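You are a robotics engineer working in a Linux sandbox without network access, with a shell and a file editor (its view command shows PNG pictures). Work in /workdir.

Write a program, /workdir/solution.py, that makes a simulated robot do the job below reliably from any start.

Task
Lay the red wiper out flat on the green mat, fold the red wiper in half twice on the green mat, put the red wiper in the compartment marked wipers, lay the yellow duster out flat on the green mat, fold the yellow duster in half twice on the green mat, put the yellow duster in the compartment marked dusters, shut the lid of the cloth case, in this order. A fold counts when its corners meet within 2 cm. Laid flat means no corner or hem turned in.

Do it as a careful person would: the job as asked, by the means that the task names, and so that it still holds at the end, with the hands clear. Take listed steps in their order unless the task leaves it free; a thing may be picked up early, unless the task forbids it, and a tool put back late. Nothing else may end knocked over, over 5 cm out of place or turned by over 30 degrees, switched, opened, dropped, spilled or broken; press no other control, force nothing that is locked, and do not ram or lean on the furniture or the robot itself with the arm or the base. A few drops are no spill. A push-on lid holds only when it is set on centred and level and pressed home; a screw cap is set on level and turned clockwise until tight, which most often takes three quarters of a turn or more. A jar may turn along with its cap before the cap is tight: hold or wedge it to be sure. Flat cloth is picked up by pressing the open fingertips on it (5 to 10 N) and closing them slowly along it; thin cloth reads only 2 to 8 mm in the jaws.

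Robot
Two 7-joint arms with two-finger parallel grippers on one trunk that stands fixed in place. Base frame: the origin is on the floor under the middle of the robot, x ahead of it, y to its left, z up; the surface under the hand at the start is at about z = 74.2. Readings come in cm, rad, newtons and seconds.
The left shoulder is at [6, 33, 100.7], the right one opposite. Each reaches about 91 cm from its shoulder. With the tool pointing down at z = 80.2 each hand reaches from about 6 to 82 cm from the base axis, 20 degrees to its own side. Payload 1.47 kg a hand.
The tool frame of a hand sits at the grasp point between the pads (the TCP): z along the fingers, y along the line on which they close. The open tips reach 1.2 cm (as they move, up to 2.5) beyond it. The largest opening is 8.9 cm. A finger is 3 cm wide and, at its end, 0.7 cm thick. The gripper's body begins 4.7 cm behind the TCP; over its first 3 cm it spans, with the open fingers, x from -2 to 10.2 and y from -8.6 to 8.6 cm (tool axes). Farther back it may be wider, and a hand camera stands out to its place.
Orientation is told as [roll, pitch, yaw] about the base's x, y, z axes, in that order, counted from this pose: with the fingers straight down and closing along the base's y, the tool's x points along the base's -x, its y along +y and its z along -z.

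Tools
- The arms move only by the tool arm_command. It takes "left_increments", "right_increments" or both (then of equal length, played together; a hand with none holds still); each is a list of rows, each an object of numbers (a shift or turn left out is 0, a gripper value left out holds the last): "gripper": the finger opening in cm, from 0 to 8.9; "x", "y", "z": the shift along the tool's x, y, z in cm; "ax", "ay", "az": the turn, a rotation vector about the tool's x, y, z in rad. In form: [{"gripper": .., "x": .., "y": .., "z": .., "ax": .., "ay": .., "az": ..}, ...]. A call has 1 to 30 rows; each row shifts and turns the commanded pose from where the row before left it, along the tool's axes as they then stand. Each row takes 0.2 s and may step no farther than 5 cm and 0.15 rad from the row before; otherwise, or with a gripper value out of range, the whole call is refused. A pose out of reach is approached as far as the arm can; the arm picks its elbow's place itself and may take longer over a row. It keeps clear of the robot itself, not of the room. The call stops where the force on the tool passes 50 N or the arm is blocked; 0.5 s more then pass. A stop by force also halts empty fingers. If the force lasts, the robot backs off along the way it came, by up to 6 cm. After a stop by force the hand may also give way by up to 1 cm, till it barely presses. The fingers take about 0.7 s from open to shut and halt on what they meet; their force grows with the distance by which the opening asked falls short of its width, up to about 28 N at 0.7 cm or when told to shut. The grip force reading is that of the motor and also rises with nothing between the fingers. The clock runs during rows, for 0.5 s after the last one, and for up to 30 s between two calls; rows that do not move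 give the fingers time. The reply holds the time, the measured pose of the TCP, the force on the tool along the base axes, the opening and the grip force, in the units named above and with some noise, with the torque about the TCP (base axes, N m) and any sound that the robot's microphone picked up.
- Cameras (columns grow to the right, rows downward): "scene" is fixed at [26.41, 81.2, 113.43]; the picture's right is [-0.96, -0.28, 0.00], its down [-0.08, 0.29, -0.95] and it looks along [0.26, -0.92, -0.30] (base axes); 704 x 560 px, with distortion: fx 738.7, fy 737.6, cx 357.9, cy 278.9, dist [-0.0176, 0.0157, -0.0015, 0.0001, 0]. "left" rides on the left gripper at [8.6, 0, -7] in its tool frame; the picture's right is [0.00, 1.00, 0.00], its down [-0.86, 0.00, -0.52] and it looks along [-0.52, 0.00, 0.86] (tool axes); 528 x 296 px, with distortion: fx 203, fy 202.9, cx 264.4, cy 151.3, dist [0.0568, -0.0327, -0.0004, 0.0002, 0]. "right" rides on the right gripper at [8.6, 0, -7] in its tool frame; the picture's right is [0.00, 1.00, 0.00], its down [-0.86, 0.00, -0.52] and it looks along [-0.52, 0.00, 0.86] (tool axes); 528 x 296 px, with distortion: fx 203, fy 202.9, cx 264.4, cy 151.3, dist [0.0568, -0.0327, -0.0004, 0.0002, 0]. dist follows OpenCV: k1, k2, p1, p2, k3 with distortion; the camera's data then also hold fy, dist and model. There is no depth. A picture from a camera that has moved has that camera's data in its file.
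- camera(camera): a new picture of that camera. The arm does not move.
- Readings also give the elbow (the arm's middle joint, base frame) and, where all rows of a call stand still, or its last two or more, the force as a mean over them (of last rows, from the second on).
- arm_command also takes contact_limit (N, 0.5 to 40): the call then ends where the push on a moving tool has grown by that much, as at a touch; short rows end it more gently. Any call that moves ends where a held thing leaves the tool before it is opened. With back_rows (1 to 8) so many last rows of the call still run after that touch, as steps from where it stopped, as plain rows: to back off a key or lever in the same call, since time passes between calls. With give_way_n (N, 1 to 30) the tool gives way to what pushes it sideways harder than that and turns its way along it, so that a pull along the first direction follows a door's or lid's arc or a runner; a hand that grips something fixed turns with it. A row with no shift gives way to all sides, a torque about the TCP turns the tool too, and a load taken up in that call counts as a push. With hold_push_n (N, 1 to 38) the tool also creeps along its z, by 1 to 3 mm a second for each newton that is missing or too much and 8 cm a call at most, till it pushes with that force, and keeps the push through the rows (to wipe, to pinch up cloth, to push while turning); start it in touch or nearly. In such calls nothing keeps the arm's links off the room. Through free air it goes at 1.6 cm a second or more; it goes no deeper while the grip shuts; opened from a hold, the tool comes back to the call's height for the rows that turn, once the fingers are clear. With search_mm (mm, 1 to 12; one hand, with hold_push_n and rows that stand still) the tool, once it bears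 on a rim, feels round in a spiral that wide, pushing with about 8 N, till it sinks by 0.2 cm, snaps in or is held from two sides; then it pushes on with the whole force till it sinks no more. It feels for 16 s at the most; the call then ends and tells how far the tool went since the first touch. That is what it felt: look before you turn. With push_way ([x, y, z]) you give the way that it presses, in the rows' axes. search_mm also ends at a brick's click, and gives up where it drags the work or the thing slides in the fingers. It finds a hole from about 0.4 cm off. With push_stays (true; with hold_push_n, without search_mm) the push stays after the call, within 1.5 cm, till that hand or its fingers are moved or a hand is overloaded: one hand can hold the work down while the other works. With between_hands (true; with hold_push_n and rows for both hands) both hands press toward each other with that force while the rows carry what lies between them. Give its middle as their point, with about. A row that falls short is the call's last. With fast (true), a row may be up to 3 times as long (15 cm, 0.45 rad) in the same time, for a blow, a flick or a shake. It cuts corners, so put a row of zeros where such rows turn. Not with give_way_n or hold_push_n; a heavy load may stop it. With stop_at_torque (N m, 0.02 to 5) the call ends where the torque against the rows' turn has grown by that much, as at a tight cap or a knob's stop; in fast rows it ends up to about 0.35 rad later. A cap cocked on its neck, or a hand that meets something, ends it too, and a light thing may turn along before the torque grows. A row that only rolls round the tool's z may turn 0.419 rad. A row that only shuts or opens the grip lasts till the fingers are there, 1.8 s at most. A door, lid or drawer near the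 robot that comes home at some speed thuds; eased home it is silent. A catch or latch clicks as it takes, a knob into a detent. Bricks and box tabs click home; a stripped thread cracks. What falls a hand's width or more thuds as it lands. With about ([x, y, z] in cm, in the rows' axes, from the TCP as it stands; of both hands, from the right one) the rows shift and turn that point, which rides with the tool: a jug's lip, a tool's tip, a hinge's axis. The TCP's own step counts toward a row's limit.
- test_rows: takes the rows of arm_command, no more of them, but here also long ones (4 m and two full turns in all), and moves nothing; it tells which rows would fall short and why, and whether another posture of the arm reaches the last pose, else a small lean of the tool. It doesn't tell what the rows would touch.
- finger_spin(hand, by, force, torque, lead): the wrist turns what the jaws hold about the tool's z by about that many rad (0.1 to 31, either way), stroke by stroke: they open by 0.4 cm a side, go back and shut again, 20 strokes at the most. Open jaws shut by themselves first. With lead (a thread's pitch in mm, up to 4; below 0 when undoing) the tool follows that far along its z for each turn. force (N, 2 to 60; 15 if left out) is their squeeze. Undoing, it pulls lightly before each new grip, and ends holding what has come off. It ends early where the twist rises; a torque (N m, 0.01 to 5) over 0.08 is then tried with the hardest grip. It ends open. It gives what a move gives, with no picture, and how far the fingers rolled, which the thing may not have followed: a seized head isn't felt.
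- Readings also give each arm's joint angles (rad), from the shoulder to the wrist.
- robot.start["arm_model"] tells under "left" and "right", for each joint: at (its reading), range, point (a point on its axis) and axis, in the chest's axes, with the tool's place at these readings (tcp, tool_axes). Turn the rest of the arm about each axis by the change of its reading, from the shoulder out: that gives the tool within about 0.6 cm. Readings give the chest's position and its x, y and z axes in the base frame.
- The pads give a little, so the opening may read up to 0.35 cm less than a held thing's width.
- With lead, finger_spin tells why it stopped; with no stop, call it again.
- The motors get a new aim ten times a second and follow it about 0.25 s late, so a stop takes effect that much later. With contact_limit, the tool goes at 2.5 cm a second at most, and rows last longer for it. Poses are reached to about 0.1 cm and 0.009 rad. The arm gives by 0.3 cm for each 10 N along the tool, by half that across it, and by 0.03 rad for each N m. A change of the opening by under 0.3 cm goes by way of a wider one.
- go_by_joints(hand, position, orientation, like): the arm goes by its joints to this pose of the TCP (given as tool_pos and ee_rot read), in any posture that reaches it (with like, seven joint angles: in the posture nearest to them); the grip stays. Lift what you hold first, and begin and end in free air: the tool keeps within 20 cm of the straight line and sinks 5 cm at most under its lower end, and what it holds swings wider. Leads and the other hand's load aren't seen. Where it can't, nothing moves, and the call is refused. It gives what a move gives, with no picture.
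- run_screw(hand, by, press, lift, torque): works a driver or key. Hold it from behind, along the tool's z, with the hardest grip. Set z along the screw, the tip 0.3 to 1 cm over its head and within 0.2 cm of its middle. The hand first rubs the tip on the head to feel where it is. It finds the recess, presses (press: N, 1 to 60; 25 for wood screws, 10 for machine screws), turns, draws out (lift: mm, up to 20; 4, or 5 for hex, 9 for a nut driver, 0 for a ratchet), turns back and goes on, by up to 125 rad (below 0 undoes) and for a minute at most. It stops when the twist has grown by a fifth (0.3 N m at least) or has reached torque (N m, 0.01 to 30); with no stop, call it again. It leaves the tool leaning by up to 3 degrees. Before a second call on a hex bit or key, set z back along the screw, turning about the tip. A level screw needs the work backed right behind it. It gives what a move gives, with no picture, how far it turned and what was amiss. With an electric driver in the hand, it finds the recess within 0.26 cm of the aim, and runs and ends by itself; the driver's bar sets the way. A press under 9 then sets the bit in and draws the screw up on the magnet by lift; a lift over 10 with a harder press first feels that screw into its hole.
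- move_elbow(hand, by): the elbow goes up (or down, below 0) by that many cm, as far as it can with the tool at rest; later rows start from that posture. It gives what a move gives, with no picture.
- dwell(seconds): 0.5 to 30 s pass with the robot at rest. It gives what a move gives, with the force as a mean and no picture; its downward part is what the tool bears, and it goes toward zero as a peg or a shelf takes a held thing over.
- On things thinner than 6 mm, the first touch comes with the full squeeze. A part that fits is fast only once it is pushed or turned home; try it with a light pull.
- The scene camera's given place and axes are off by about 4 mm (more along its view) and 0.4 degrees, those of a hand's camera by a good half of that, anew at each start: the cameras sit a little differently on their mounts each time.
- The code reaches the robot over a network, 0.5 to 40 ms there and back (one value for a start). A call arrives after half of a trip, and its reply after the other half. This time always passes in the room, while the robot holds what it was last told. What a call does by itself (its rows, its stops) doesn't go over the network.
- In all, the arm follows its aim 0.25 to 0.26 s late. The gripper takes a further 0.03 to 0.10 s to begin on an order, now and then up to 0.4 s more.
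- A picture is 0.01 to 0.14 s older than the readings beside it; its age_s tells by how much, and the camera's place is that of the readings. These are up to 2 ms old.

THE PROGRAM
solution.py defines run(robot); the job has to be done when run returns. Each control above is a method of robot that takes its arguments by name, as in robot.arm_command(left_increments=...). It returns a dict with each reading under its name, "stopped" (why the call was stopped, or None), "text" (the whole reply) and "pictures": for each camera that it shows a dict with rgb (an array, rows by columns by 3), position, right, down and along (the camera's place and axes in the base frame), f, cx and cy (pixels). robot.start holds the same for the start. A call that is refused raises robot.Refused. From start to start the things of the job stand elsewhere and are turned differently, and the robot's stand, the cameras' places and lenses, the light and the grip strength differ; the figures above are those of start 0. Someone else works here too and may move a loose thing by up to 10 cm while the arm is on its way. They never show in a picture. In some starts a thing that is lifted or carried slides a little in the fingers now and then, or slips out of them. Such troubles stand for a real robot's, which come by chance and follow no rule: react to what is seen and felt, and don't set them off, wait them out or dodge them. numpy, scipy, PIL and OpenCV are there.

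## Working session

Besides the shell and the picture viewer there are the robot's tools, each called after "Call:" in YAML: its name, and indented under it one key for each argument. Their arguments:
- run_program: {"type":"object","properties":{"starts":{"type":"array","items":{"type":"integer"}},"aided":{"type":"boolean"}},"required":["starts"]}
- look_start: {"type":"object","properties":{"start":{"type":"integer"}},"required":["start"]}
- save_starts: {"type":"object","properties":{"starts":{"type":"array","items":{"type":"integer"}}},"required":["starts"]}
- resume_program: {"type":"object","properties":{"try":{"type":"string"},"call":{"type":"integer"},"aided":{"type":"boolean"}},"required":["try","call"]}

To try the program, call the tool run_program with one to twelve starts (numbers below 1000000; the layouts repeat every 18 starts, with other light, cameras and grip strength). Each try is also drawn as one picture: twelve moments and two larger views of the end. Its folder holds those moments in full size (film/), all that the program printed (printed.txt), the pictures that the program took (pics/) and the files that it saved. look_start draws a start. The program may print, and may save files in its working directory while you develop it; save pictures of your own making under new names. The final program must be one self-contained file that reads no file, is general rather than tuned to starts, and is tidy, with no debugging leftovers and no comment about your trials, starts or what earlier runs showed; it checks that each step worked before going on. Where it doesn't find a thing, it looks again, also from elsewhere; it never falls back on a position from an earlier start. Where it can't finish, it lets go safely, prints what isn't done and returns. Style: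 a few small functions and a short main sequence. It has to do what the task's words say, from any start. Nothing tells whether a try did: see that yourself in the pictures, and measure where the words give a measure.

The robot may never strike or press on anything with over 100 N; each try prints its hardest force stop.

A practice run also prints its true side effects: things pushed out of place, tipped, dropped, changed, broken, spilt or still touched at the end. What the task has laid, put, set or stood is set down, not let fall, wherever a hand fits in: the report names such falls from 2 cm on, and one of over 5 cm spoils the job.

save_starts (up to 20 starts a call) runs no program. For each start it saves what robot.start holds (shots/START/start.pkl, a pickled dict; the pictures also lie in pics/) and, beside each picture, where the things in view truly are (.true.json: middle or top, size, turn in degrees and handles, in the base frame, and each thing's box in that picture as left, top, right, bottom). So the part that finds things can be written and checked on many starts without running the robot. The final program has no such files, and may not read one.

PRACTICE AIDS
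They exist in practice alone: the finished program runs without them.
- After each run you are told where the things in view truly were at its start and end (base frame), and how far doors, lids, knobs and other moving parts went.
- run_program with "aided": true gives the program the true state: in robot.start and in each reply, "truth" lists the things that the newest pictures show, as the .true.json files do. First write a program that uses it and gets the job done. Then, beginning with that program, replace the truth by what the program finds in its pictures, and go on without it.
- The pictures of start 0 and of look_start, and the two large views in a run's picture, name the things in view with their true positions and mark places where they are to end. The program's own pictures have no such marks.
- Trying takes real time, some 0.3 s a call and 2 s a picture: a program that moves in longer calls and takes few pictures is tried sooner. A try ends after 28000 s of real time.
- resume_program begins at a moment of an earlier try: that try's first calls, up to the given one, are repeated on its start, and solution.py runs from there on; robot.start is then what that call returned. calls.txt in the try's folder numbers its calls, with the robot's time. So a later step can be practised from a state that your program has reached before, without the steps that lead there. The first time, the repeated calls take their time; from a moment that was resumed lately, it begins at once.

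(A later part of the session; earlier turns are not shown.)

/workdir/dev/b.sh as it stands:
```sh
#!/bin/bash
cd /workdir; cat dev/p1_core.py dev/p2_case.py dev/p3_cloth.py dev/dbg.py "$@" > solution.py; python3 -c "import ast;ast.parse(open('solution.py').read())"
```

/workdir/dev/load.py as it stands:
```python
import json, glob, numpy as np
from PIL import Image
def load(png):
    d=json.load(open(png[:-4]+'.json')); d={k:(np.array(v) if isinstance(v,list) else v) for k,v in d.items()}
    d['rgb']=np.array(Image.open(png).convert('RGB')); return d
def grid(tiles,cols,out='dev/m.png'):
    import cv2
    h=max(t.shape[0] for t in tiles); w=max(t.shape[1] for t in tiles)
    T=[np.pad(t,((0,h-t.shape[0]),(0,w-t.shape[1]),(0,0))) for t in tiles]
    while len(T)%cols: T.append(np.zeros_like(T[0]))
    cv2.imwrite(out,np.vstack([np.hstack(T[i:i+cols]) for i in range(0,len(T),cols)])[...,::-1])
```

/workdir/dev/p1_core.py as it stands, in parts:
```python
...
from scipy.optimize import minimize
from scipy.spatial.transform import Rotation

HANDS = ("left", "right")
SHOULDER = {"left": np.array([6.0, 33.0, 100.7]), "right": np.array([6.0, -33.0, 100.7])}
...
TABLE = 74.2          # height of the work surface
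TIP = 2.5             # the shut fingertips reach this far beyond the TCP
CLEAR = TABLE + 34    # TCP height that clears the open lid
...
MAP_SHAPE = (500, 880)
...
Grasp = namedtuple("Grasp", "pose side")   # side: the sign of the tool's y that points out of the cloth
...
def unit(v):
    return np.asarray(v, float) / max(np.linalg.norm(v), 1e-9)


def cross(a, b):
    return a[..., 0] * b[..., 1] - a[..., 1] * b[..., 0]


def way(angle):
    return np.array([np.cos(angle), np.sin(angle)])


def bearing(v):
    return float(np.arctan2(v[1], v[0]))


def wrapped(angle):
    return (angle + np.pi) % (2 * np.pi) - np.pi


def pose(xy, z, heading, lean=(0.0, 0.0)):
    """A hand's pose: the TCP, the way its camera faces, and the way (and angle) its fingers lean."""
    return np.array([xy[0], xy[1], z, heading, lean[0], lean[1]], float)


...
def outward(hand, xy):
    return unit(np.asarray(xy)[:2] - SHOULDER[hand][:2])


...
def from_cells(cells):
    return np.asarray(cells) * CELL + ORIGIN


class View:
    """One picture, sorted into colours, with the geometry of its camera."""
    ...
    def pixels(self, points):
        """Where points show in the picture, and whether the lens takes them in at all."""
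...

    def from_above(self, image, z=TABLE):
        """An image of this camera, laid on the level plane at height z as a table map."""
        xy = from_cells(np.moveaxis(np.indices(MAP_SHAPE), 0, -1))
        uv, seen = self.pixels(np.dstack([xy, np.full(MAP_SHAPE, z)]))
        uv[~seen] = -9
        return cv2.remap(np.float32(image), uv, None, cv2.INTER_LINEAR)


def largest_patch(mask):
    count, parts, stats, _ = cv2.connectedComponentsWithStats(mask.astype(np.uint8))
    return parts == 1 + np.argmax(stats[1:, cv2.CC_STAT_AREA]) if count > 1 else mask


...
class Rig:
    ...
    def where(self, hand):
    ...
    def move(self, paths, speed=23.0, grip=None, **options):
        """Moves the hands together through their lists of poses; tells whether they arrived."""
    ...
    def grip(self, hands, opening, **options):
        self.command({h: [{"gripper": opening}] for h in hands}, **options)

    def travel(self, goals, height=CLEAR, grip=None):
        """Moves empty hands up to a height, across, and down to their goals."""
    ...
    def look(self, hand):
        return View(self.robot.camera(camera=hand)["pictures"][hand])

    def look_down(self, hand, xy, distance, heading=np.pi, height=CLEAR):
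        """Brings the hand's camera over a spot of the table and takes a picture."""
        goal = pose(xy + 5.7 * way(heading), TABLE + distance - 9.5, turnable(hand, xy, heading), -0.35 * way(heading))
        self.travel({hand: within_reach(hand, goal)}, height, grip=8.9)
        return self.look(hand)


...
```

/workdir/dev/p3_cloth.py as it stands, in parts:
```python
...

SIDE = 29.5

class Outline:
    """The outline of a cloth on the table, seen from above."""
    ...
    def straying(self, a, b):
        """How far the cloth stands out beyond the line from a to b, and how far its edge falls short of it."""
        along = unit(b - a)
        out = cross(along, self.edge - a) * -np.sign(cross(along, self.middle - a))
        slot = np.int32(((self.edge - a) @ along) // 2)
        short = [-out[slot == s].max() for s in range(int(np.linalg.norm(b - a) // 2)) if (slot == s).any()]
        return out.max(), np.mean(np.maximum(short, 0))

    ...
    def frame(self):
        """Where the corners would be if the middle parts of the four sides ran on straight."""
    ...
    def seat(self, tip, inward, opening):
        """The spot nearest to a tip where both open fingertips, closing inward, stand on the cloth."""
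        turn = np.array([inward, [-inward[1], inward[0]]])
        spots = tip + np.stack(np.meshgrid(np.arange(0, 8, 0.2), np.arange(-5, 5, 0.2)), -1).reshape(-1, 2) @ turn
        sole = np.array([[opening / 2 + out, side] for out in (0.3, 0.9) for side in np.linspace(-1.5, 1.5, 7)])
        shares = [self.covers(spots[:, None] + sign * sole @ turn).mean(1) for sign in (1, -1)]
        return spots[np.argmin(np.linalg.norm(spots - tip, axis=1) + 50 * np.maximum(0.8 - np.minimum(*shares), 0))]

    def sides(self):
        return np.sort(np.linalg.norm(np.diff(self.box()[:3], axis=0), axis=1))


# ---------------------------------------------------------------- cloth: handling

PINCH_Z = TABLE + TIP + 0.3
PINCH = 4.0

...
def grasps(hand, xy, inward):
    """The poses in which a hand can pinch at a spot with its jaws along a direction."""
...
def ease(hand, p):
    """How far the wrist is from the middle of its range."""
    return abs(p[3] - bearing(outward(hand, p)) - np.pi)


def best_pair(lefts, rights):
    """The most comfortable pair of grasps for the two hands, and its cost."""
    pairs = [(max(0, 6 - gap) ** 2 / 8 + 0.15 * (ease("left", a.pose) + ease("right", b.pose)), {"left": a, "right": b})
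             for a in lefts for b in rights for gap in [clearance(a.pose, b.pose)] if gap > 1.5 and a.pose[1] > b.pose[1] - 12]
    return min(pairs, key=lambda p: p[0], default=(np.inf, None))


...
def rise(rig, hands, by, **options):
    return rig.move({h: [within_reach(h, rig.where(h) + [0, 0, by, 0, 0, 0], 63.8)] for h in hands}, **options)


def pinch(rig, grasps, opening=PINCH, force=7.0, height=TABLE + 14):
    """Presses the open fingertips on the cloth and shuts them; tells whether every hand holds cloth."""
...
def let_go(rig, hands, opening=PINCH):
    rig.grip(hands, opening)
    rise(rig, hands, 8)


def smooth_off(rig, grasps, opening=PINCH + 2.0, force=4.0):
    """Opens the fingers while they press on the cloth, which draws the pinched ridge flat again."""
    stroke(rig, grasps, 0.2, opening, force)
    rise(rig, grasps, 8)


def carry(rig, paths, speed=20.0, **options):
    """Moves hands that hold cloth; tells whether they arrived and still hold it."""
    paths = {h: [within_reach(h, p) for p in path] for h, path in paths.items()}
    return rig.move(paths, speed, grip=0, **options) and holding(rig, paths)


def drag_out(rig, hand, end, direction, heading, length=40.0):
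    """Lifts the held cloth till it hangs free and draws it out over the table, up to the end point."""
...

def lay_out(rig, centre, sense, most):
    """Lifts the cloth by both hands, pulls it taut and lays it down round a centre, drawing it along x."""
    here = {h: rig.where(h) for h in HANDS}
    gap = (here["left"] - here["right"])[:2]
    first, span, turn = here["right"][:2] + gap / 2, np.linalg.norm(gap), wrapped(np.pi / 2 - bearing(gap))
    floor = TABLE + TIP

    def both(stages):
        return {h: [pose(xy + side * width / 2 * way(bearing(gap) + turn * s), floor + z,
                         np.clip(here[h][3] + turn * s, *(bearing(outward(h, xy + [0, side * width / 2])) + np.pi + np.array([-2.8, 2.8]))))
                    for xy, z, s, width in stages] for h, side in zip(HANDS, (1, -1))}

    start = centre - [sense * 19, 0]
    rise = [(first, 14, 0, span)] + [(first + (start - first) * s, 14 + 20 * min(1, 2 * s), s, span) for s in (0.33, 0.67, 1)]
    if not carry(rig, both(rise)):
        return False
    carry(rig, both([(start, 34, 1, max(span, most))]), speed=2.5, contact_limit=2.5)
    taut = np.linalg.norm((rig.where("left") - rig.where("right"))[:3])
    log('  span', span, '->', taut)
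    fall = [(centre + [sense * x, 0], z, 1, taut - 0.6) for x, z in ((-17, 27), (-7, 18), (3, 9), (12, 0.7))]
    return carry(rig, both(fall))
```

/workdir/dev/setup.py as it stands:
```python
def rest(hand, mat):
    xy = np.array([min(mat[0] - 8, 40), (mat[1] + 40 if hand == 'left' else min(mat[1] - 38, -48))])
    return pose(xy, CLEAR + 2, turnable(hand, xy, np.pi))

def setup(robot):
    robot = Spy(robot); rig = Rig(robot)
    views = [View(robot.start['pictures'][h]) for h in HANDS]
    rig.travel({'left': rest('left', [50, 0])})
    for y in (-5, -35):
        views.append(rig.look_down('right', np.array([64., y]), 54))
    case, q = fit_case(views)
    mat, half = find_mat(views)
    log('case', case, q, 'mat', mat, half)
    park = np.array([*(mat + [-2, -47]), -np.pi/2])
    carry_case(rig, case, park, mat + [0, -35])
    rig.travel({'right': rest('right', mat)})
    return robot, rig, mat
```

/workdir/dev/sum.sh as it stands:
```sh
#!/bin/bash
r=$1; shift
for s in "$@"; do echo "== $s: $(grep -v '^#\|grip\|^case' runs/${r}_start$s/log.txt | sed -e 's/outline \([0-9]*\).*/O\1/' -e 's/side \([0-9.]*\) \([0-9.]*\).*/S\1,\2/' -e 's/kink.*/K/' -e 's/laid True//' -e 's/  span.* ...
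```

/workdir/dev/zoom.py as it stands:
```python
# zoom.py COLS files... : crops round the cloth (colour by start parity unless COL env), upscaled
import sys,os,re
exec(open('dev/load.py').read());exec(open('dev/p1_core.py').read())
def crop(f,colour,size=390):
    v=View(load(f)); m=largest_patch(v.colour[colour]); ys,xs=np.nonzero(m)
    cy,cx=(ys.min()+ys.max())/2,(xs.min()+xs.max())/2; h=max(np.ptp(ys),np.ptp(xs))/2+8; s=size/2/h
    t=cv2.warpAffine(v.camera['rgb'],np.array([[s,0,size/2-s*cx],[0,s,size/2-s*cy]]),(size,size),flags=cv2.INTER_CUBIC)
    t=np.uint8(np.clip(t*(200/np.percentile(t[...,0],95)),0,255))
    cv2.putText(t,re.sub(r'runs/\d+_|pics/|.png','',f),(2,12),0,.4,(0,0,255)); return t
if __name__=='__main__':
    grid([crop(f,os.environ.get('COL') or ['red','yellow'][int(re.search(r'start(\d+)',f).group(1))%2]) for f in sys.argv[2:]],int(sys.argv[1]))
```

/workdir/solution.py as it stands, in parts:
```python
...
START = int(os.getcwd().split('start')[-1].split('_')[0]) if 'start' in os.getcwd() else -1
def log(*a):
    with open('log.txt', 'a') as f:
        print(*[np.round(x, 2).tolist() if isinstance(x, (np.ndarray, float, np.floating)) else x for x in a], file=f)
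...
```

View /workdir/dev/m1.png

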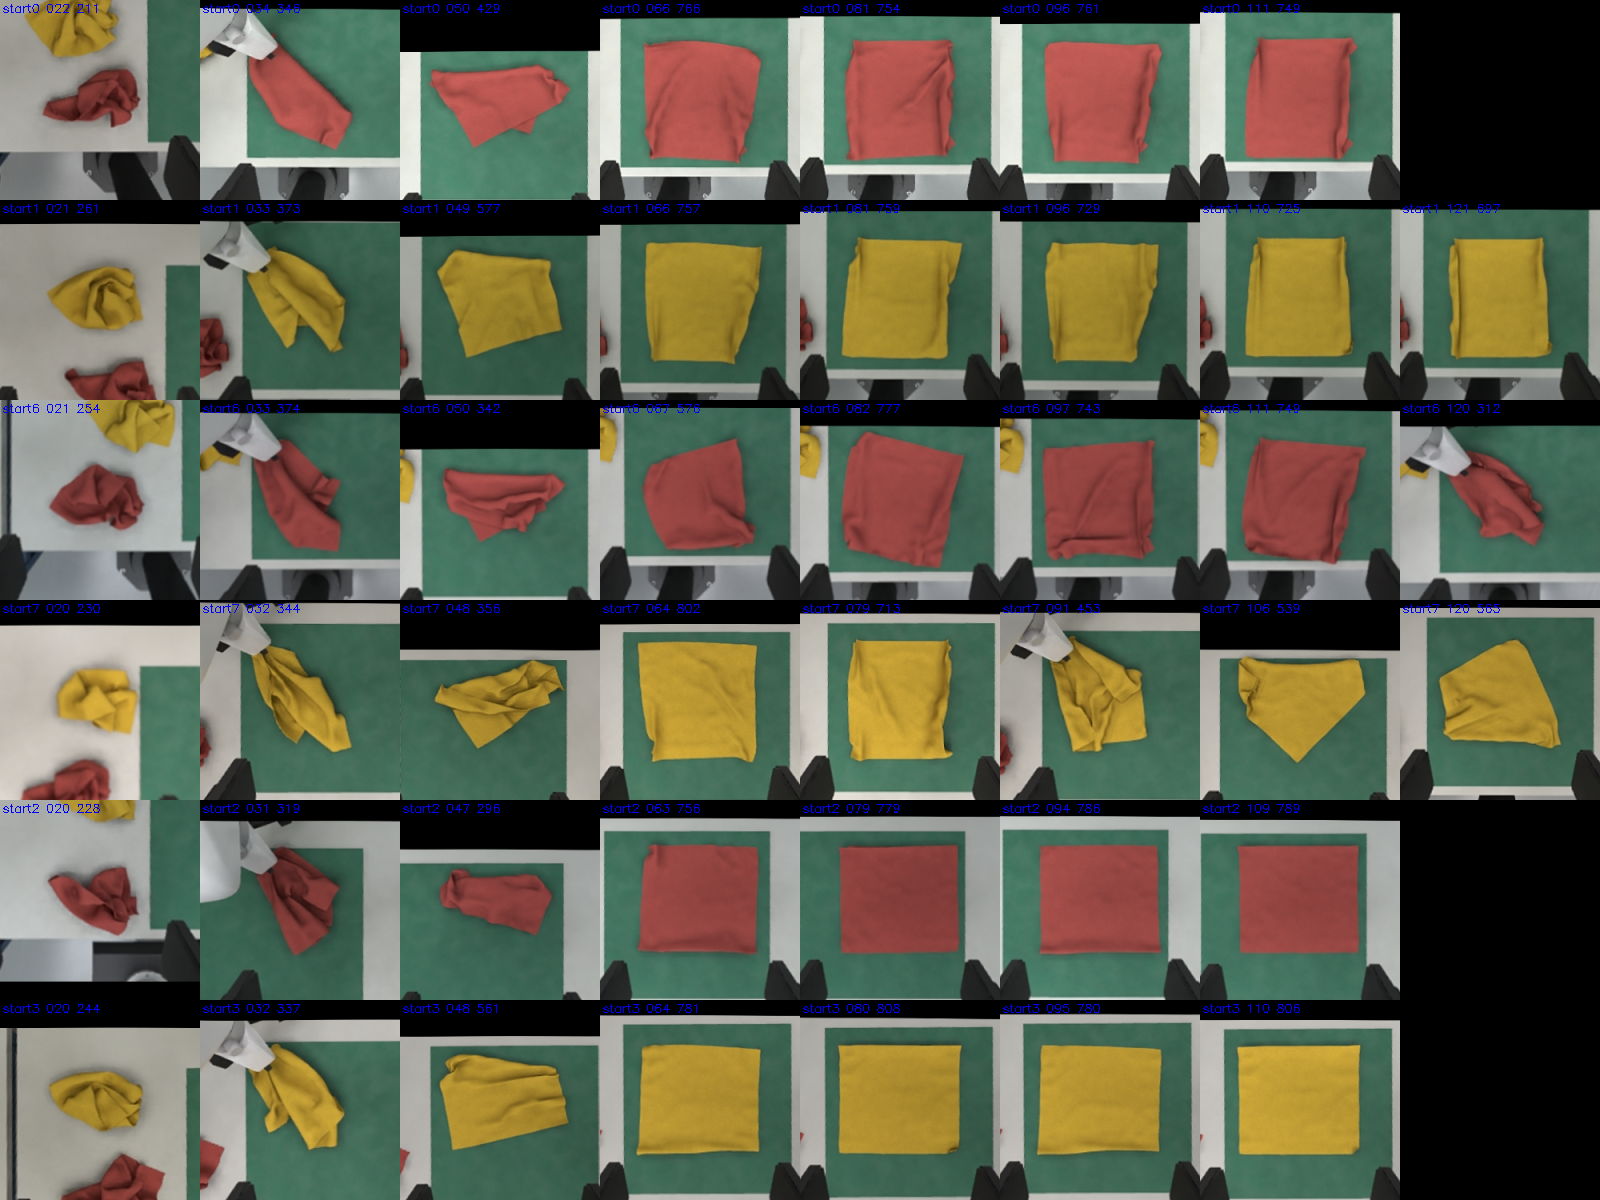

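View /workdir/dev/m.png

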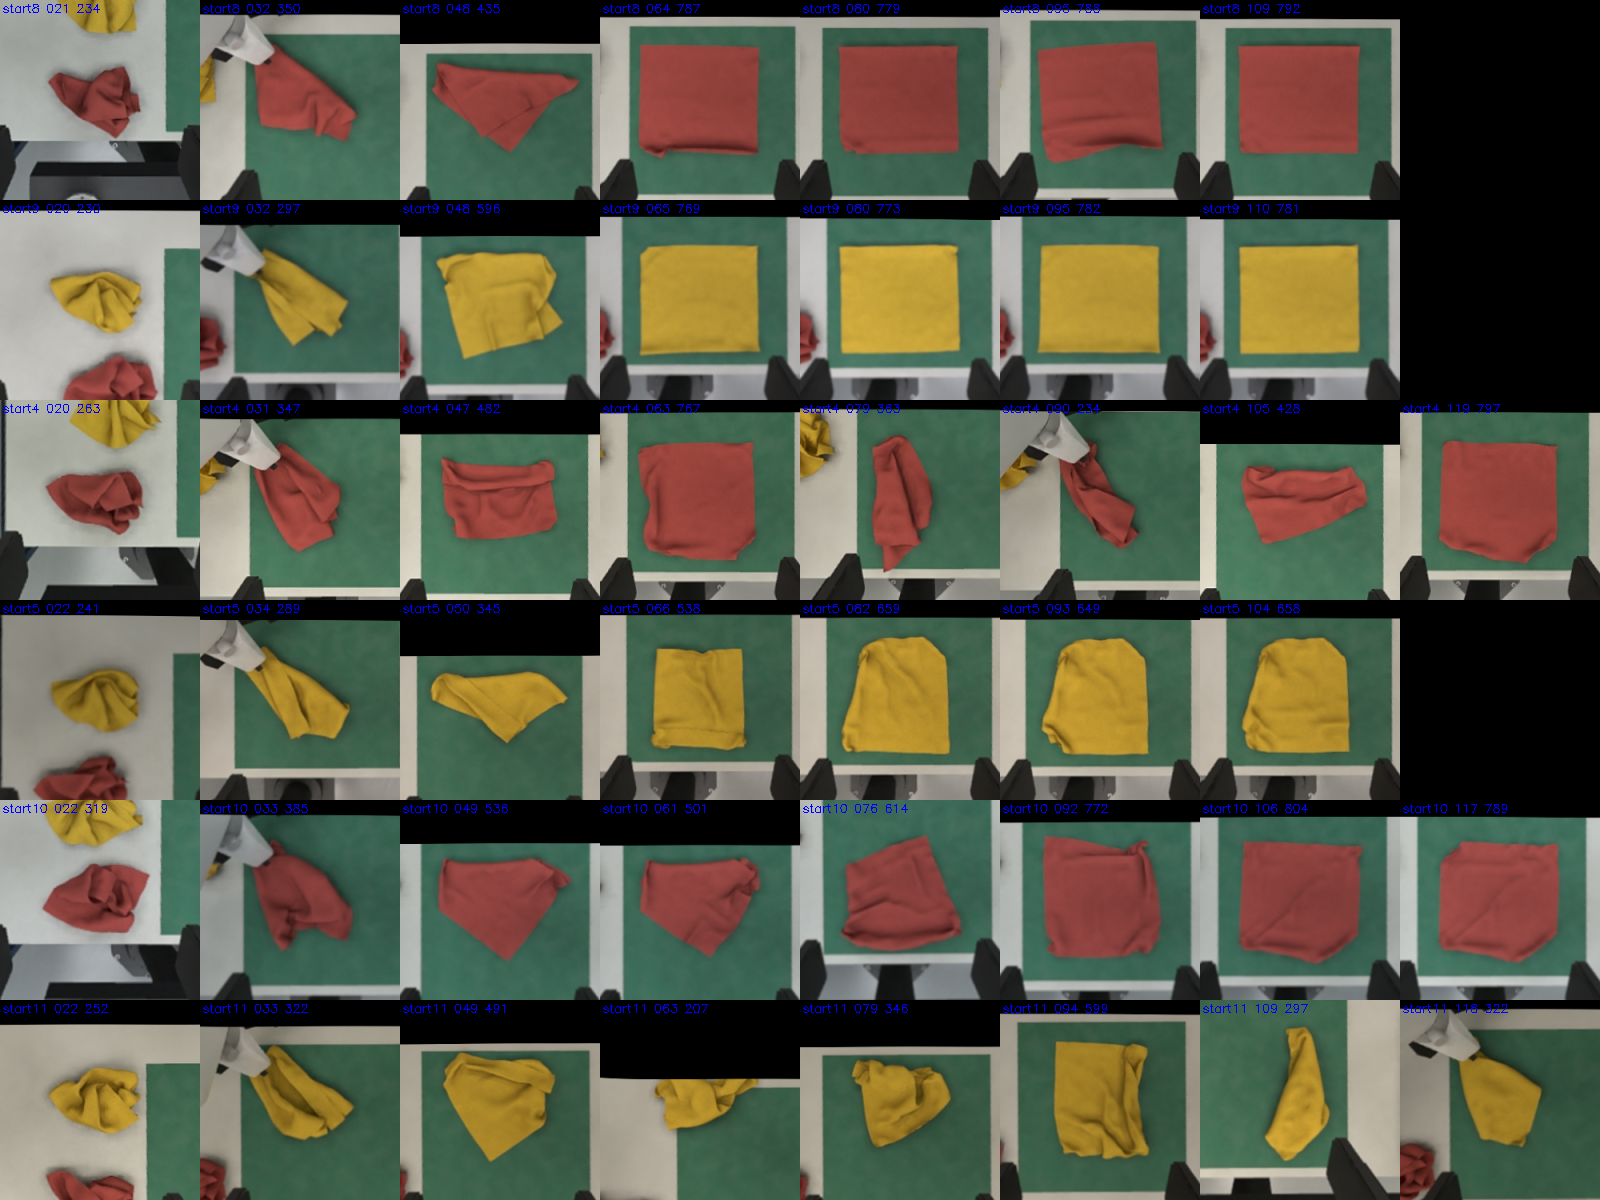

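```bash
cd /workdir && for s in 2 3 8 9; do grep "outline\|span" runs/009_start$s/log.txt | tail -7 | sed 's/True//' | tr '\n' ' '; echo; done; tail -22 runs/009_start9/log.txt | cut -c1-200;  python3 dev/zoom.py 4 runs/009_start2/pics/{063,079,094,109}_*t.png runs/009_start3/pics/{064,080,095,110}_*t.png runs/009_start9/pics/{065,080,095,110}_*t.png && echo ok
```

```text
outline 756.2  [47.88, 8.2] [26.99, 29.22]   span 24.69 -> 27.47 outline 779.04  [47.9, 7.06] [26.73, 29.57]   span 26.37 -> 27.2 outline 786.4  [47.43, 7.85] [27.02, 29.97]   span 25.96 -> 26.98 outline 789.28  [48.53, 7.6] [26.6, 30.15] 
outline 781.76  [46.21, -11.84] [27.32, 30.31]   span 26.5 -> 27.48 outline 808.56  [47.15, -11.53] [27.0, 30.19]   span 26.21 -> 26.88 outline 780.08  [46.05, -11.83] [27.0, 30.16]   span 27.01 -> 27.31 outline 806.4  [47.42, -11.65] [27.04, 30.39] 
outline 787.48  [51.43, -5.61] [28.02, 29.63]   span 26.59 -> 27.37 outline 779.28  [51.87, -7.42] [26.7, 29.58]   span 25.99 -> 26.79 outline 788.24  [50.19, -5.48] [28.39, 30.03]   span 26.4 -> 26.98 outline 792.6  [51.88, -6.63] [26.8, 30.18] 
outline 769.72  [54.28, -12.5] [27.03, 29.39]   span 24.98 -> 25.89 outline 773.52  [55.16, -11.38] [26.76, 29.39]   span 25.85 -> 26.85 outline 782.68  [54.15, -12.56] [26.6, 29.8]   span 26.07 -> 26.7 outline 781.08  [55.04, -12.18] [26.73, 29.46] 
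#69 t=175.6 real=531 l:[40.07, 25.67, 110.28] f=[-0.6, 1.3, -0.5] w=6.04 j7=0.188 
#70 t=179.3 real=533 r:[49.53, -12.21, 106.79] f=[-0.5, 0.3, 0.1] w=8.84 j7=0.609 
#71 pic ['pics/095_right.png']
outline 782.68 True [54.15, -12.56] [26.6, 29.8]
frame b 6.0 trail/held [0.5, 0.5, 0.1, 0.0]
#72 t=184.1 real=538 l:[64.49, 0.69, 82.77] f=[0.3, -0.5, 0.5] w=4.02 j7=-0.965 r:[64.28, -25.7, 82.88] f=[0.1, 0.6, -0.1] w=3.95 j7=1.58 
#73 t=185.0 real=540 l:[64.44, 0.4, 77.04] f=[0.0, -0.3, 0.0] w=4.02 j7=-0.962 r:[64.4, -25.78, 77.16] f=[1.1, -0.3, 0.7] w=3.95 j7=1.571 
#74 t=187.9 real=550 l:[62.84, 0.36, 76.84] f=[3.4, -0.3, 5.2] w=0.3 j7=-0.942 r:[62.74, -25.79, 76.83] f=[2.8, -0.1, 5.0] w=0.29 j7=1.574 
#75 t=189.0 real=555 l:[62.48, 0.33, 78.66] f=[0.9, 0.0, -0.9] w=0.3 j7=-0.946 r:[62.42, -25.74, 78.81] f=[0.1, 0.5, 0.2] w=0.23 j7=1.583 
  grip [(0.3, 8.4), (0.23, 10.2)]
#76 t=192.5 real=570 l:[35.44, 0.77, 110.79] f=[-1.2, -0.5, -0.2] w=0.3 j7=-0.789 r:[35.53, -25.51, 110.68] f=[-1.0, 0.7, -0.3] w=0.23 j7=1.908 
#77 t=193.5 real=574 l:[35.4, 0.99, 110.78] f=[0.4, -0.9, 0.0] w=0.3 j7=-0.794 r:[35.57, -25.71, 110.67] f=[-0.7, 1.3, -0.1] w=0.23 j7=1.901 stopped in row 3 (left hand): the force on the tool changed
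  span 26.07 -> 26.7
#78 t=196.8 real=589 l:[66.67, 0.97, 77.58] f=[0.6, -0.2, 2.7] w=0.33 j7=-0.993 r:[66.77, -25.38, 77.85] f=[0.1, 0.8, 3.4] w=0.23 j7=1.578 
laid True
#79 t=200.5 real=603 l:[69.33, 0.89, 76.5] f=[-2.1, -0.6, 5.4] w=6.1 j7=-1.033 r:[69.49, -25.49, 76.46] f=[-2.6, -0.6, 6.1] w=6.07 j7=1.569 
#80 t=201.6 real=605 l:[69.29, 0.89, 84.06] f=[-0.2, 0.1, 0.6] w=5.99 j7=-1.03 r:[69.45, -25.4, 84.01] f=[0.7, -0.5, 1.0] w=5.95 j7=1.587 
#81 t=206.3 real=609 l:[39.94, 25.62, 110.18] f=[0.0, -0.3, -0.7] w=5.99 j7=0.171 
#82 t=210.1 real=612 r:[50.04, -12.27, 106.84] f=[0.4, 0.1, -0.2] w=8.85 j7=0.602 
#83 pic ['pics/110_right.png']
outline 781.08 True [55.04, -12.18] [26.73, 29.46]
frame b 6.0 trail/held [0.2, 0.5, 0.3, 0.3]
ok
```

View /workdir/dev/m.png

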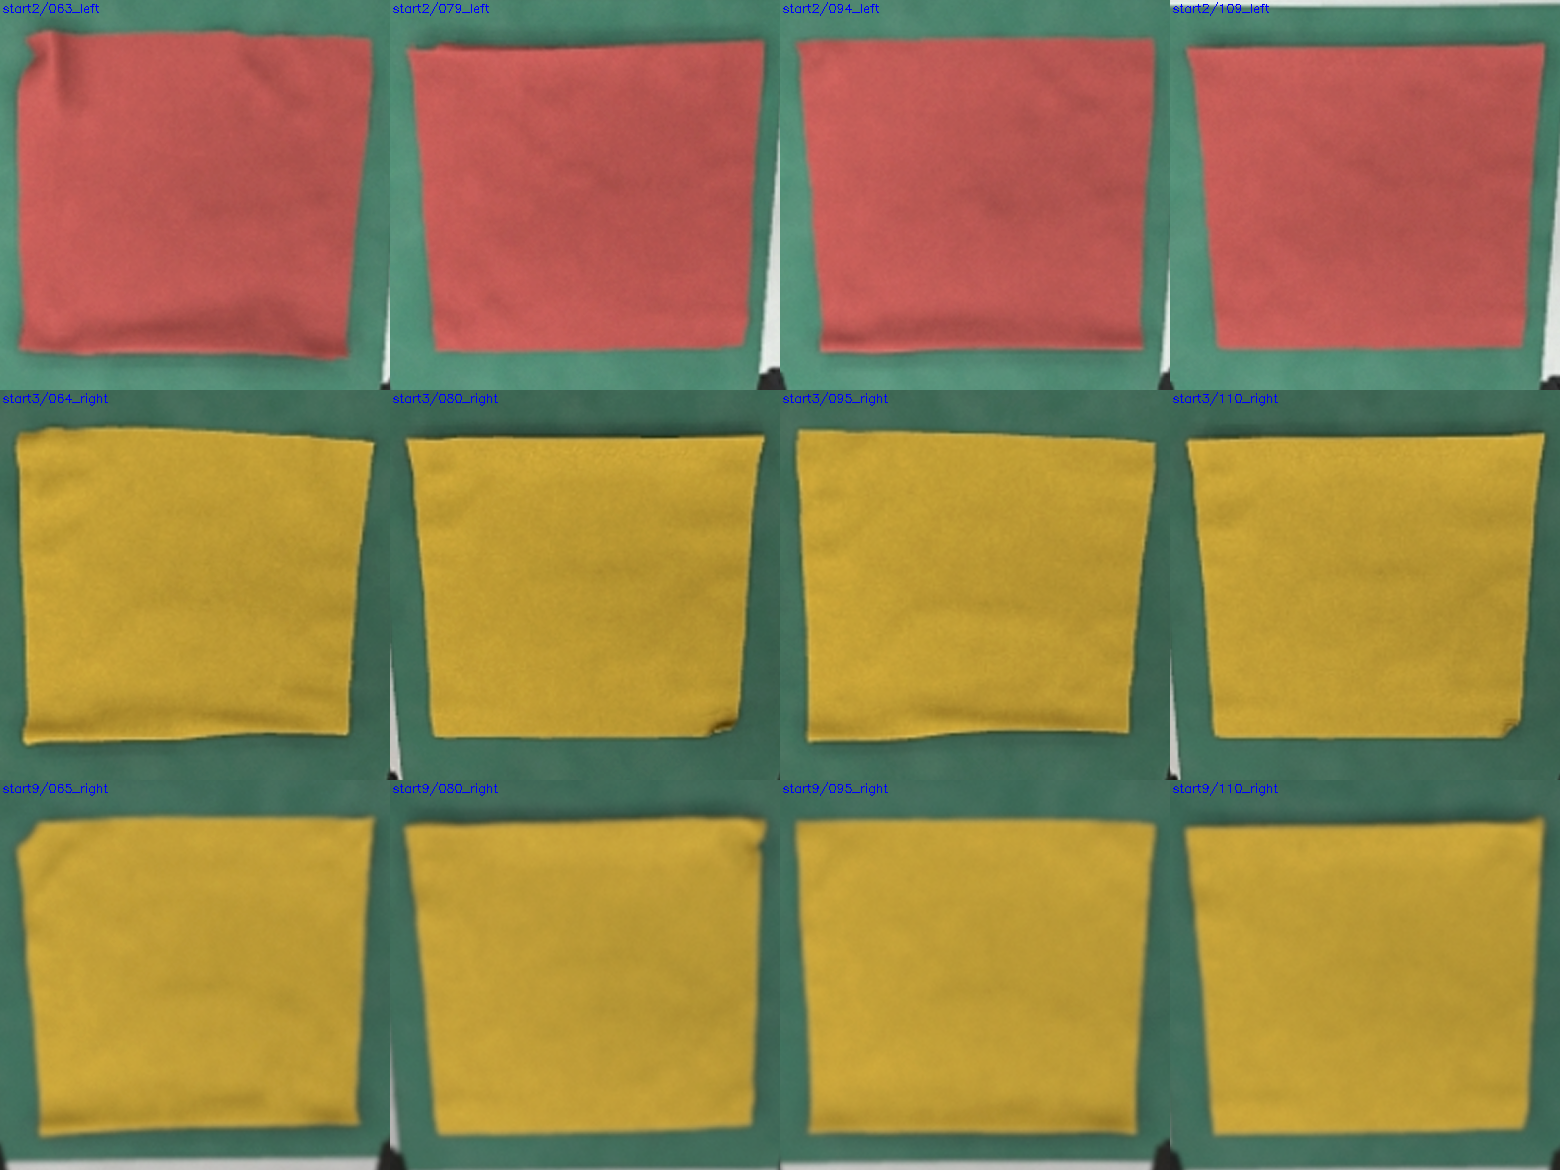

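```bash
cd /workdir
python3 - <<'E'
s=open('/workdir/dev/p3_cloth.py').read()
s=s.replace("for out in (0.3, 0.9) for side","for out in (0.4, 1.2) for side").replace("SIDE = 29.5","SIDE = 29.7")
s=s.replace('''

# ---------------------------------------------------------------- cloth: handling
''','''

def corners_ahead(views, colour, origin, ahead, height):
    """The two corners of the cloth that lies on the mat ahead of a point, left one first; None if not seen."""
    across = np.array([-ahead[1], ahead[0]])
    s, t = np.arange(0, 20, 0.1), np.arange(-22, 22, 0.1)
    points = np.dstack([origin + s[:, None, None] * ahead + t[:, None] * across, np.full((len(s), len(t)), TABLE + height)])
    cover = largest_patch(np.any([v.sample(v.colour[colour], points) > 0.5 for v in views], 0))
    if cover.sum() < 2000:
        return None
    front = np.where(cover, s[:, None], 0).max(0)
    level = np.median(front[front > 0])
    band = cover[(s > level - 3.5) & (s < level - 1.5)].mean(0) > 0.5
    if level < 3 or band.sum() < 80:
        return None
    ends = t[band][[-1, 0]]
    inner = (t > ends[1] + 1.5) & (t < ends[0] - 1.5)
    line = theilslopes(front[inner][::4], t[inner][::4], method="joint")
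    return origin + (line[1] + line[0] * ends)[:, None] * ahead + ends[:, None] * across


# ---------------------------------------------------------------- cloth: handling
''')
a=s.index("def lay_out(")
s=s[:a]+'''def draw(rig, base, ahead, stages, speed=18.0):
    """Moves the hands along a direction through (distance from their base poses, height of the fingertips)."""
    return carry(rig, {h: [pose(p[:2] + d * ahead, TABLE + TIP + z, p[3]) for d, z in stages] for h, p in base.items()}, speed)


def set_down(rig, grasps, base, ahead, layers=0.0):
    """Lands the held hem with its lip swept forward, and strokes it flat."""
    if not draw(rig, base, ahead, [(BACK, 2.3 + layers), (0, 0.25 + layers)], speed=5):
        return False
    smooth_off(rig, grasps)
    return True


def lay_out(rig, grasps, centre, sense, most):
    """Lifts the cloth by both hands, pulls it taut and lays it down round a centre, drawing it along x."""
    here = {h: rig.where(h) for h in HANDS}
    gap = (here["left"] - here["right"])[:2]
    first, span, turn = here["right"][:2] + gap / 2, np.linalg.norm(gap), wrapped(np.pi / 2 - bearing(gap))
    ahead = np.array([sense, 0.0])

    def both(stages):
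        return {h: [pose(xy + side * width / 2 * way(bearing(gap) + turn * s), TABLE + TIP + z,
                         np.clip(here[h][3] + turn * s, *(bearing(outward(h, xy + [0, side * width / 2])) + np.pi + np.array([-2.8, 2.8]))))
                    for xy, z, s, width in stages] for h, side in zip(HANDS, (1, -1))}

    start = centre - 19 * ahead
    up = [(first, 14, 0, span)] + [(first + (start - first) * s, 14 + 18 * min(1, 2 * s), s, span) for s in (0.33, 0.67, 1)]
    if not carry(rig, both(up)):
        return False
    carry(rig, both([(start, 32, 1, max(span, most))]), speed=2.5, contact_limit=2.5)
    taut = np.linalg.norm((rig.where("left") - rig.where("right"))[:3])
    log('  span', span, '->', taut)
    base = {h: p[0] for h, p in both([(centre + 9.5 * ahead, 0, 1, taut - 0.5)]).items()}
    return draw(rig, base, ahead, [(-27, 25.5), (-17, 16.5), (-7, 8), (BACK, 2.3)]) and set_down(rig, grasps, base, ahead)
'''
open('/workdir/dev/p3_cloth.py','w').write(s)
s=open('/workdir/dev/p1_core.py').read()
a=s.index("    def from_above("); b=s.index("def largest_patch")
s=s[:a]+'''    def sample(self, image, points):
        """An image of this camera, read off at a grid of points in the room."""
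        uv, seen = self.pixels(points)
        uv[~seen] = -9
        return cv2.remap(np.float32(image), uv, None, cv2.INTER_LINEAR)

    def from_above(self, image, z=TABLE):
        """An image of this camera, laid on the level plane at height z as a table map."""
        return self.sample(image, np.dstack([from_cells(np.moveaxis(np.indices(MAP_SHAPE), 0, -1)), np.full(MAP_SHAPE, z)]))


'''+s[b:]
s=s.replace("import Rotation\n","import Rotation\nfrom scipy.stats import theilslopes\n")
open('/workdir/dev/p1_core.py','w').write(s)
E
cat > dev/e9.py <<'E'
STYLE = 'UD'[START // 2 % 2]
BACK = [0.0, 0.8, 1.6][START // 4 % 3]
def across(o, t, q):
    u = unit(q - t); n = np.array([-u[1], u[0]]); return n if n @ (o.middle - t) > 0 else -n

def pair_for(o, t, q):
    n = across(o, t, q); spots = [(o.seat(a, n, PINCH), n) for a in (t, q)]
    return min((best_pair(grasps('left', *a), grasps('right', *b)) for a, b in (spots, spots[::-1])), key=lambda x: x[0])

def choose_side(o, drawn, held):
    corners = o.corners(); last = min(c.point @ drawn for c in corners); options = []
    for t in corners:
        for q in corners:
            d = np.linalg.norm(t.point - q.point)
            if not 18 < d < 1.2*SIDE or t.point @ drawn > min(q.point @ drawn, last + 6): continue
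            out, short = o.straying(t.point, q.point)
            cost = abs(d - SIDE)/4 + out/2 + short/2 + abs(t.angle - np.pi/2)*1.5 + abs(q.angle - np.pi/2) + (t.point @ drawn - last)/4
            cost += 1.0 * any(np.linalg.norm(q.point - p) < 8 for p in held)
            more, goals = pair_for(o, t.point, q.point)
            if goals: options.append((cost + more, goals, d))
    return min(options, key=lambda x: x[0], default=(None, None, None))

def fold(rig, goals, colour, side, other, layers):
    """side: the held side's two corners (left first looking outward); other: the opposite ones."""
    out = unit(side.mean(0) - other.mean(0))
    if not pinch(rig, goals): log('fold pinch failed'); return False
    base = {h: rig.where(h) for h in goals}
    def moved(a, b, flip=False):
        res = {}
        for h, p in base.items():
            u, v = unit(a[1]-a[0]), unit(b[1]-b[0]); turn = wrapped(bearing(v) - bearing(u))
            d = p[:2] - a.mean(0); t, s = d @ u, cross(u, d)
            res[h] = pose(b.mean(0) + t*v + (-s if flip else s)*np.array([-v[1], v[0]]), p[2], p[3] + turn)
        return res
    if STYLE == 'U':
        shift = {h: p - [*(7.4*out), 0, 0, 0, 0] for h, p in base.items()}
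        if not draw(rig, shift, out, [(7, 8), (8, 18), (8, 28), (6.5, 24.5), (-6, 14), (-17.6, 5.5), (-12, 7.5), (-6, 7)]): log('fold lost'); return False
        hand = np.mean([rig.where(h)[:2] for h in goals], 0)
        seen = corners_ahead([rig.look(h) for h in goals], colour, hand + 4*out, out, 0.15 + layers)
        log('ahead', seen, 'expected', side - 7.4*out)
        if seen is None: return False
        return set_down(rig, goals, moved(side, seen), out, layers + 0.2)
    last = moved(side, other, True)
    stages = [(0.2, 7.5), (0.5, 9.3), (0.8, 7), (1, 2.5), (1, 0.5 + layers)]
    if not carry(rig, {h: [pose(p[:2] + s*(last[h] - p)[:2], TABLE + TIP + z, p[3] + s*(last[h] - p)[3]) for s, z in stages] for h, p in base.items()}, 12): log('fold lost'); return False
    rig.grip(goals, 2.5); rise(rig, goals, 4)
    [rig.look(h) for h in goals]
    rig.move({h: [pose(p[:2] + 3.5*out, TABLE + TIP + z, p[3]) for z in (4, 0.5 + layers)] for h, p in last.items()}, 10, grip=0.2)
    smooth_off(rig, {h: Grasp(g.pose, -g.side) for h, g in goals.items()}, 8.8, 3.0)
    return True

def run(robot):
    robot, rig, mat = setup(robot)
    colour = ['red', 'yellow'][START % 2]
    def see(hand, xy, d=50):
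        v = rig.look_down(hand, np.array(xy), d, height=TABLE+14); o = Outline(v, colour, mat[1]-33); log('outline', o.area, o.whole, o.middle, o.sides()); return o
    def away(hand):
        if np.linalg.norm(rig.where(hand)[:3] - rest(hand, mat)[:3]) > 3: rig.travel({hand: rest(hand, mat)}, CLEAR)
    def sense_of(o):
        l, r = rig.where('left')[:2], rig.where('right')[:2]
        return -1 if cross(l - r, o.middle - r) < 0 else 1
    c = np.array([np.clip(52, mat[0]-4, mat[0]+3), np.clip(0, mat[1]-3, mat[1]+2)])
    end = np.array([min(mat[0] + 17, 65), min(mat[1] + 15, 14)]); direction = way(0.7)
    eye, other = HANDS if c[1] > 0 else HANDS[::-1]
    def open_up(o, origin):
        for attempt in range(4):
            tips_ = sorted(o.corners(), key=lambda k: -np.linalg.norm(k.point - origin) + 6*abs(k.angle - np.pi/2))
            first = next(min(g, key=lambda g: ease('left', g.pose)) for g in (grasps('left', o.seat(t.point, t.inward, 4.8), t.inward) for t in tips_) if g)
            if not (pinch(rig, {'left': first}, 4.8) and drag_out(rig, 'left', end, direction, bearing(direction) + np.pi/2)):
                log('drag failed'); let_go(rig, ['left']); o = see('left', (o.middle + c)/2, 54); origin = o.middle; continue
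            o = see('right', end - 20*direction + [4, -4], 46); origin = end
            length = np.linalg.norm(o.edge - end, axis=1).max(); log('kite', length)
            options = []
            for q in o.corners(widest=2.8):
                d = np.linalg.norm(q.point - end)
                if d > 19:
                    n = across(o, q.point, end)
                    more, goals = best_pair([Grasp(rig.where('left'), first.side)], grasps('right', o.seat(q.point, n, PINCH), n))
                    if goals: options.append((more - abs(cross(direction, q.point - end))/3 + abs(d - 25)/4 + 2*abs(q.angle - np.pi/2), goals, q))
            if options:
                _, goals, q = min(options, key=lambda x: x[0]); log('kink', q.point, q.angle)
                if pinch(rig, {'right': goals['right']}): return goals
                let_go(rig, ['right'])
            let_go(rig, ['left']); away('right'); o = see('left', c)
    def flaws(o):
        f = o.frame(); return np.array([np.linalg.norm(o.edge - p, axis=1).min() for p in f]).round(1), np.linalg.norm(f - np.roll(f, 1, 0), axis=1).round(1)
    o = see('left', mat + [0 if colour == 'red' else 8, 38])
    goals = open_up(o, o.middle); sense = 1; flats = 0
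    for k in range(7):
        if not goals: return
        ok = lay_out(rig, goals, c, sense, SIDE + 3); log('laid', ok)
        held = [rig.where(h)[:2] for h in HANDS]
        if not ok: let_go(rig, HANDS)
        for retry in range(3):
            away(other); o = see(eye, c + [1, 0], 42)
            if o.area > 740:
                f = o.frame(); f = f[np.argsort(f[:, 0] * sense)]; flats += 1
                log('frame', *flaws(o))
                if flats >= 3 or (flaws(o)[0].max() < 0.9 and flaws(o)[1].min() > 28.8): flats = 9; break
                cost, goals = pair_for(o, f[0], f[1])
            else:
                if k == 6: return
                cost, goals, d = choose_side(o, np.array([sense, 0.]), held); log('side', cost, d)
            if not goals: 
                away('right'); goals = open_up(o, o.middle); sense = 1; break
            if pinch(rig, goals): sense = sense_of(o); break
            log('pinch failed'); smooth_off(rig, goals); goals = None
        if flats == 9: break
    else: return
    def sides_of(o, out):
        f = o.frame(); f = f[np.argsort(-(f @ out))]
        return [p[np.argsort(-cross(out, p))] for p in (f[:2], f[2:])]
    log('FOLD1', STYLE)
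    side, far = sides_of(o, np.array([-1., 0]))
    if not fold(rig, pair_for(o, *side)[1], colour, side, far, 0): return
    away(other); o = see(eye, c + [1, 0], 30); log('frame', *flaws(o))
    log('FOLD2')
    side, far = sides_of(o, np.array([0, 1. if STYLE == 'U' else -1.])); n = across(o, *side)
    g = min(grasps(eye, side.mean(0) + (PINCH/2 + 1.3)*n, n), key=lambda g: ease(eye, g.pose))
    if not fold(rig, {eye: g}, colour, side, far, 0.3): return
    o = see(eye, o.middle + [0, 0 if STYLE == 'U' else 7], 26); log('frame', *flaws(o)); away('left')
    log('STOW')
    side, far = sides_of(o, np.array([0, 1.])); n = across(o, *side)
    g = min(grasps('right', side.mean(0) + (5/2 + 1.3)*n, n), key=lambda g: ease('right', g.pose))
    if not pinch(rig, {'right': g}, 5.0): log('stow pinch failed'); return
    spot = mat + [-2, -47] + [-9.5 if colour == 'red' else 9.5, 0]; here = rig.where('right'); hd = here[3] + wrapped(-np.pi/2 - bearing(n))
    carry(rig, {'right': [here + [0, 0, 16, 0, 0, 0]]}); robot.camera(camera='scene')
    carry(rig, {'right': [pose(spot + [0, -3], TABLE + TIP + 18, hd)]})
    base = {'right': pose(spot + [0, 0.5], 0, hd)}
    draw(rig, base, np.array([0, 1.]), [(-6.5, 15), (-6.5, 9.5), (0.5, 2.6), (0, 1.4)], 8)
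    smooth_off(rig, {'right': g}, 5.0, 3.0)
    rig.look_down('right', spot + [0, 4], 30, height=TABLE+14)
E
dev/b.sh dev/setup.py dev/e9.py; python3 - <<'E'
import os; os.chdir('/workdir')
exec(open('solution.py').read()); exec(open('dev/load.py').read())
v=View(load('runs/009_start9/pics/110_right.png'))
print(corners_ahead([v],'yellow',np.array([50,-12.]),np.array([-1.,0]),.2), Outline(v,'yellow',-47).frame())
E
```

```text
[[ 41.8445122  -27.1       ]
 [ 41.66402439   2.5       ]] [[ 41.78473282   2.36835194]
 [ 41.83821869 -26.87804985]
 [ 68.48342896 -26.69522858]
 [ 68.05200958   2.46088004]]
```

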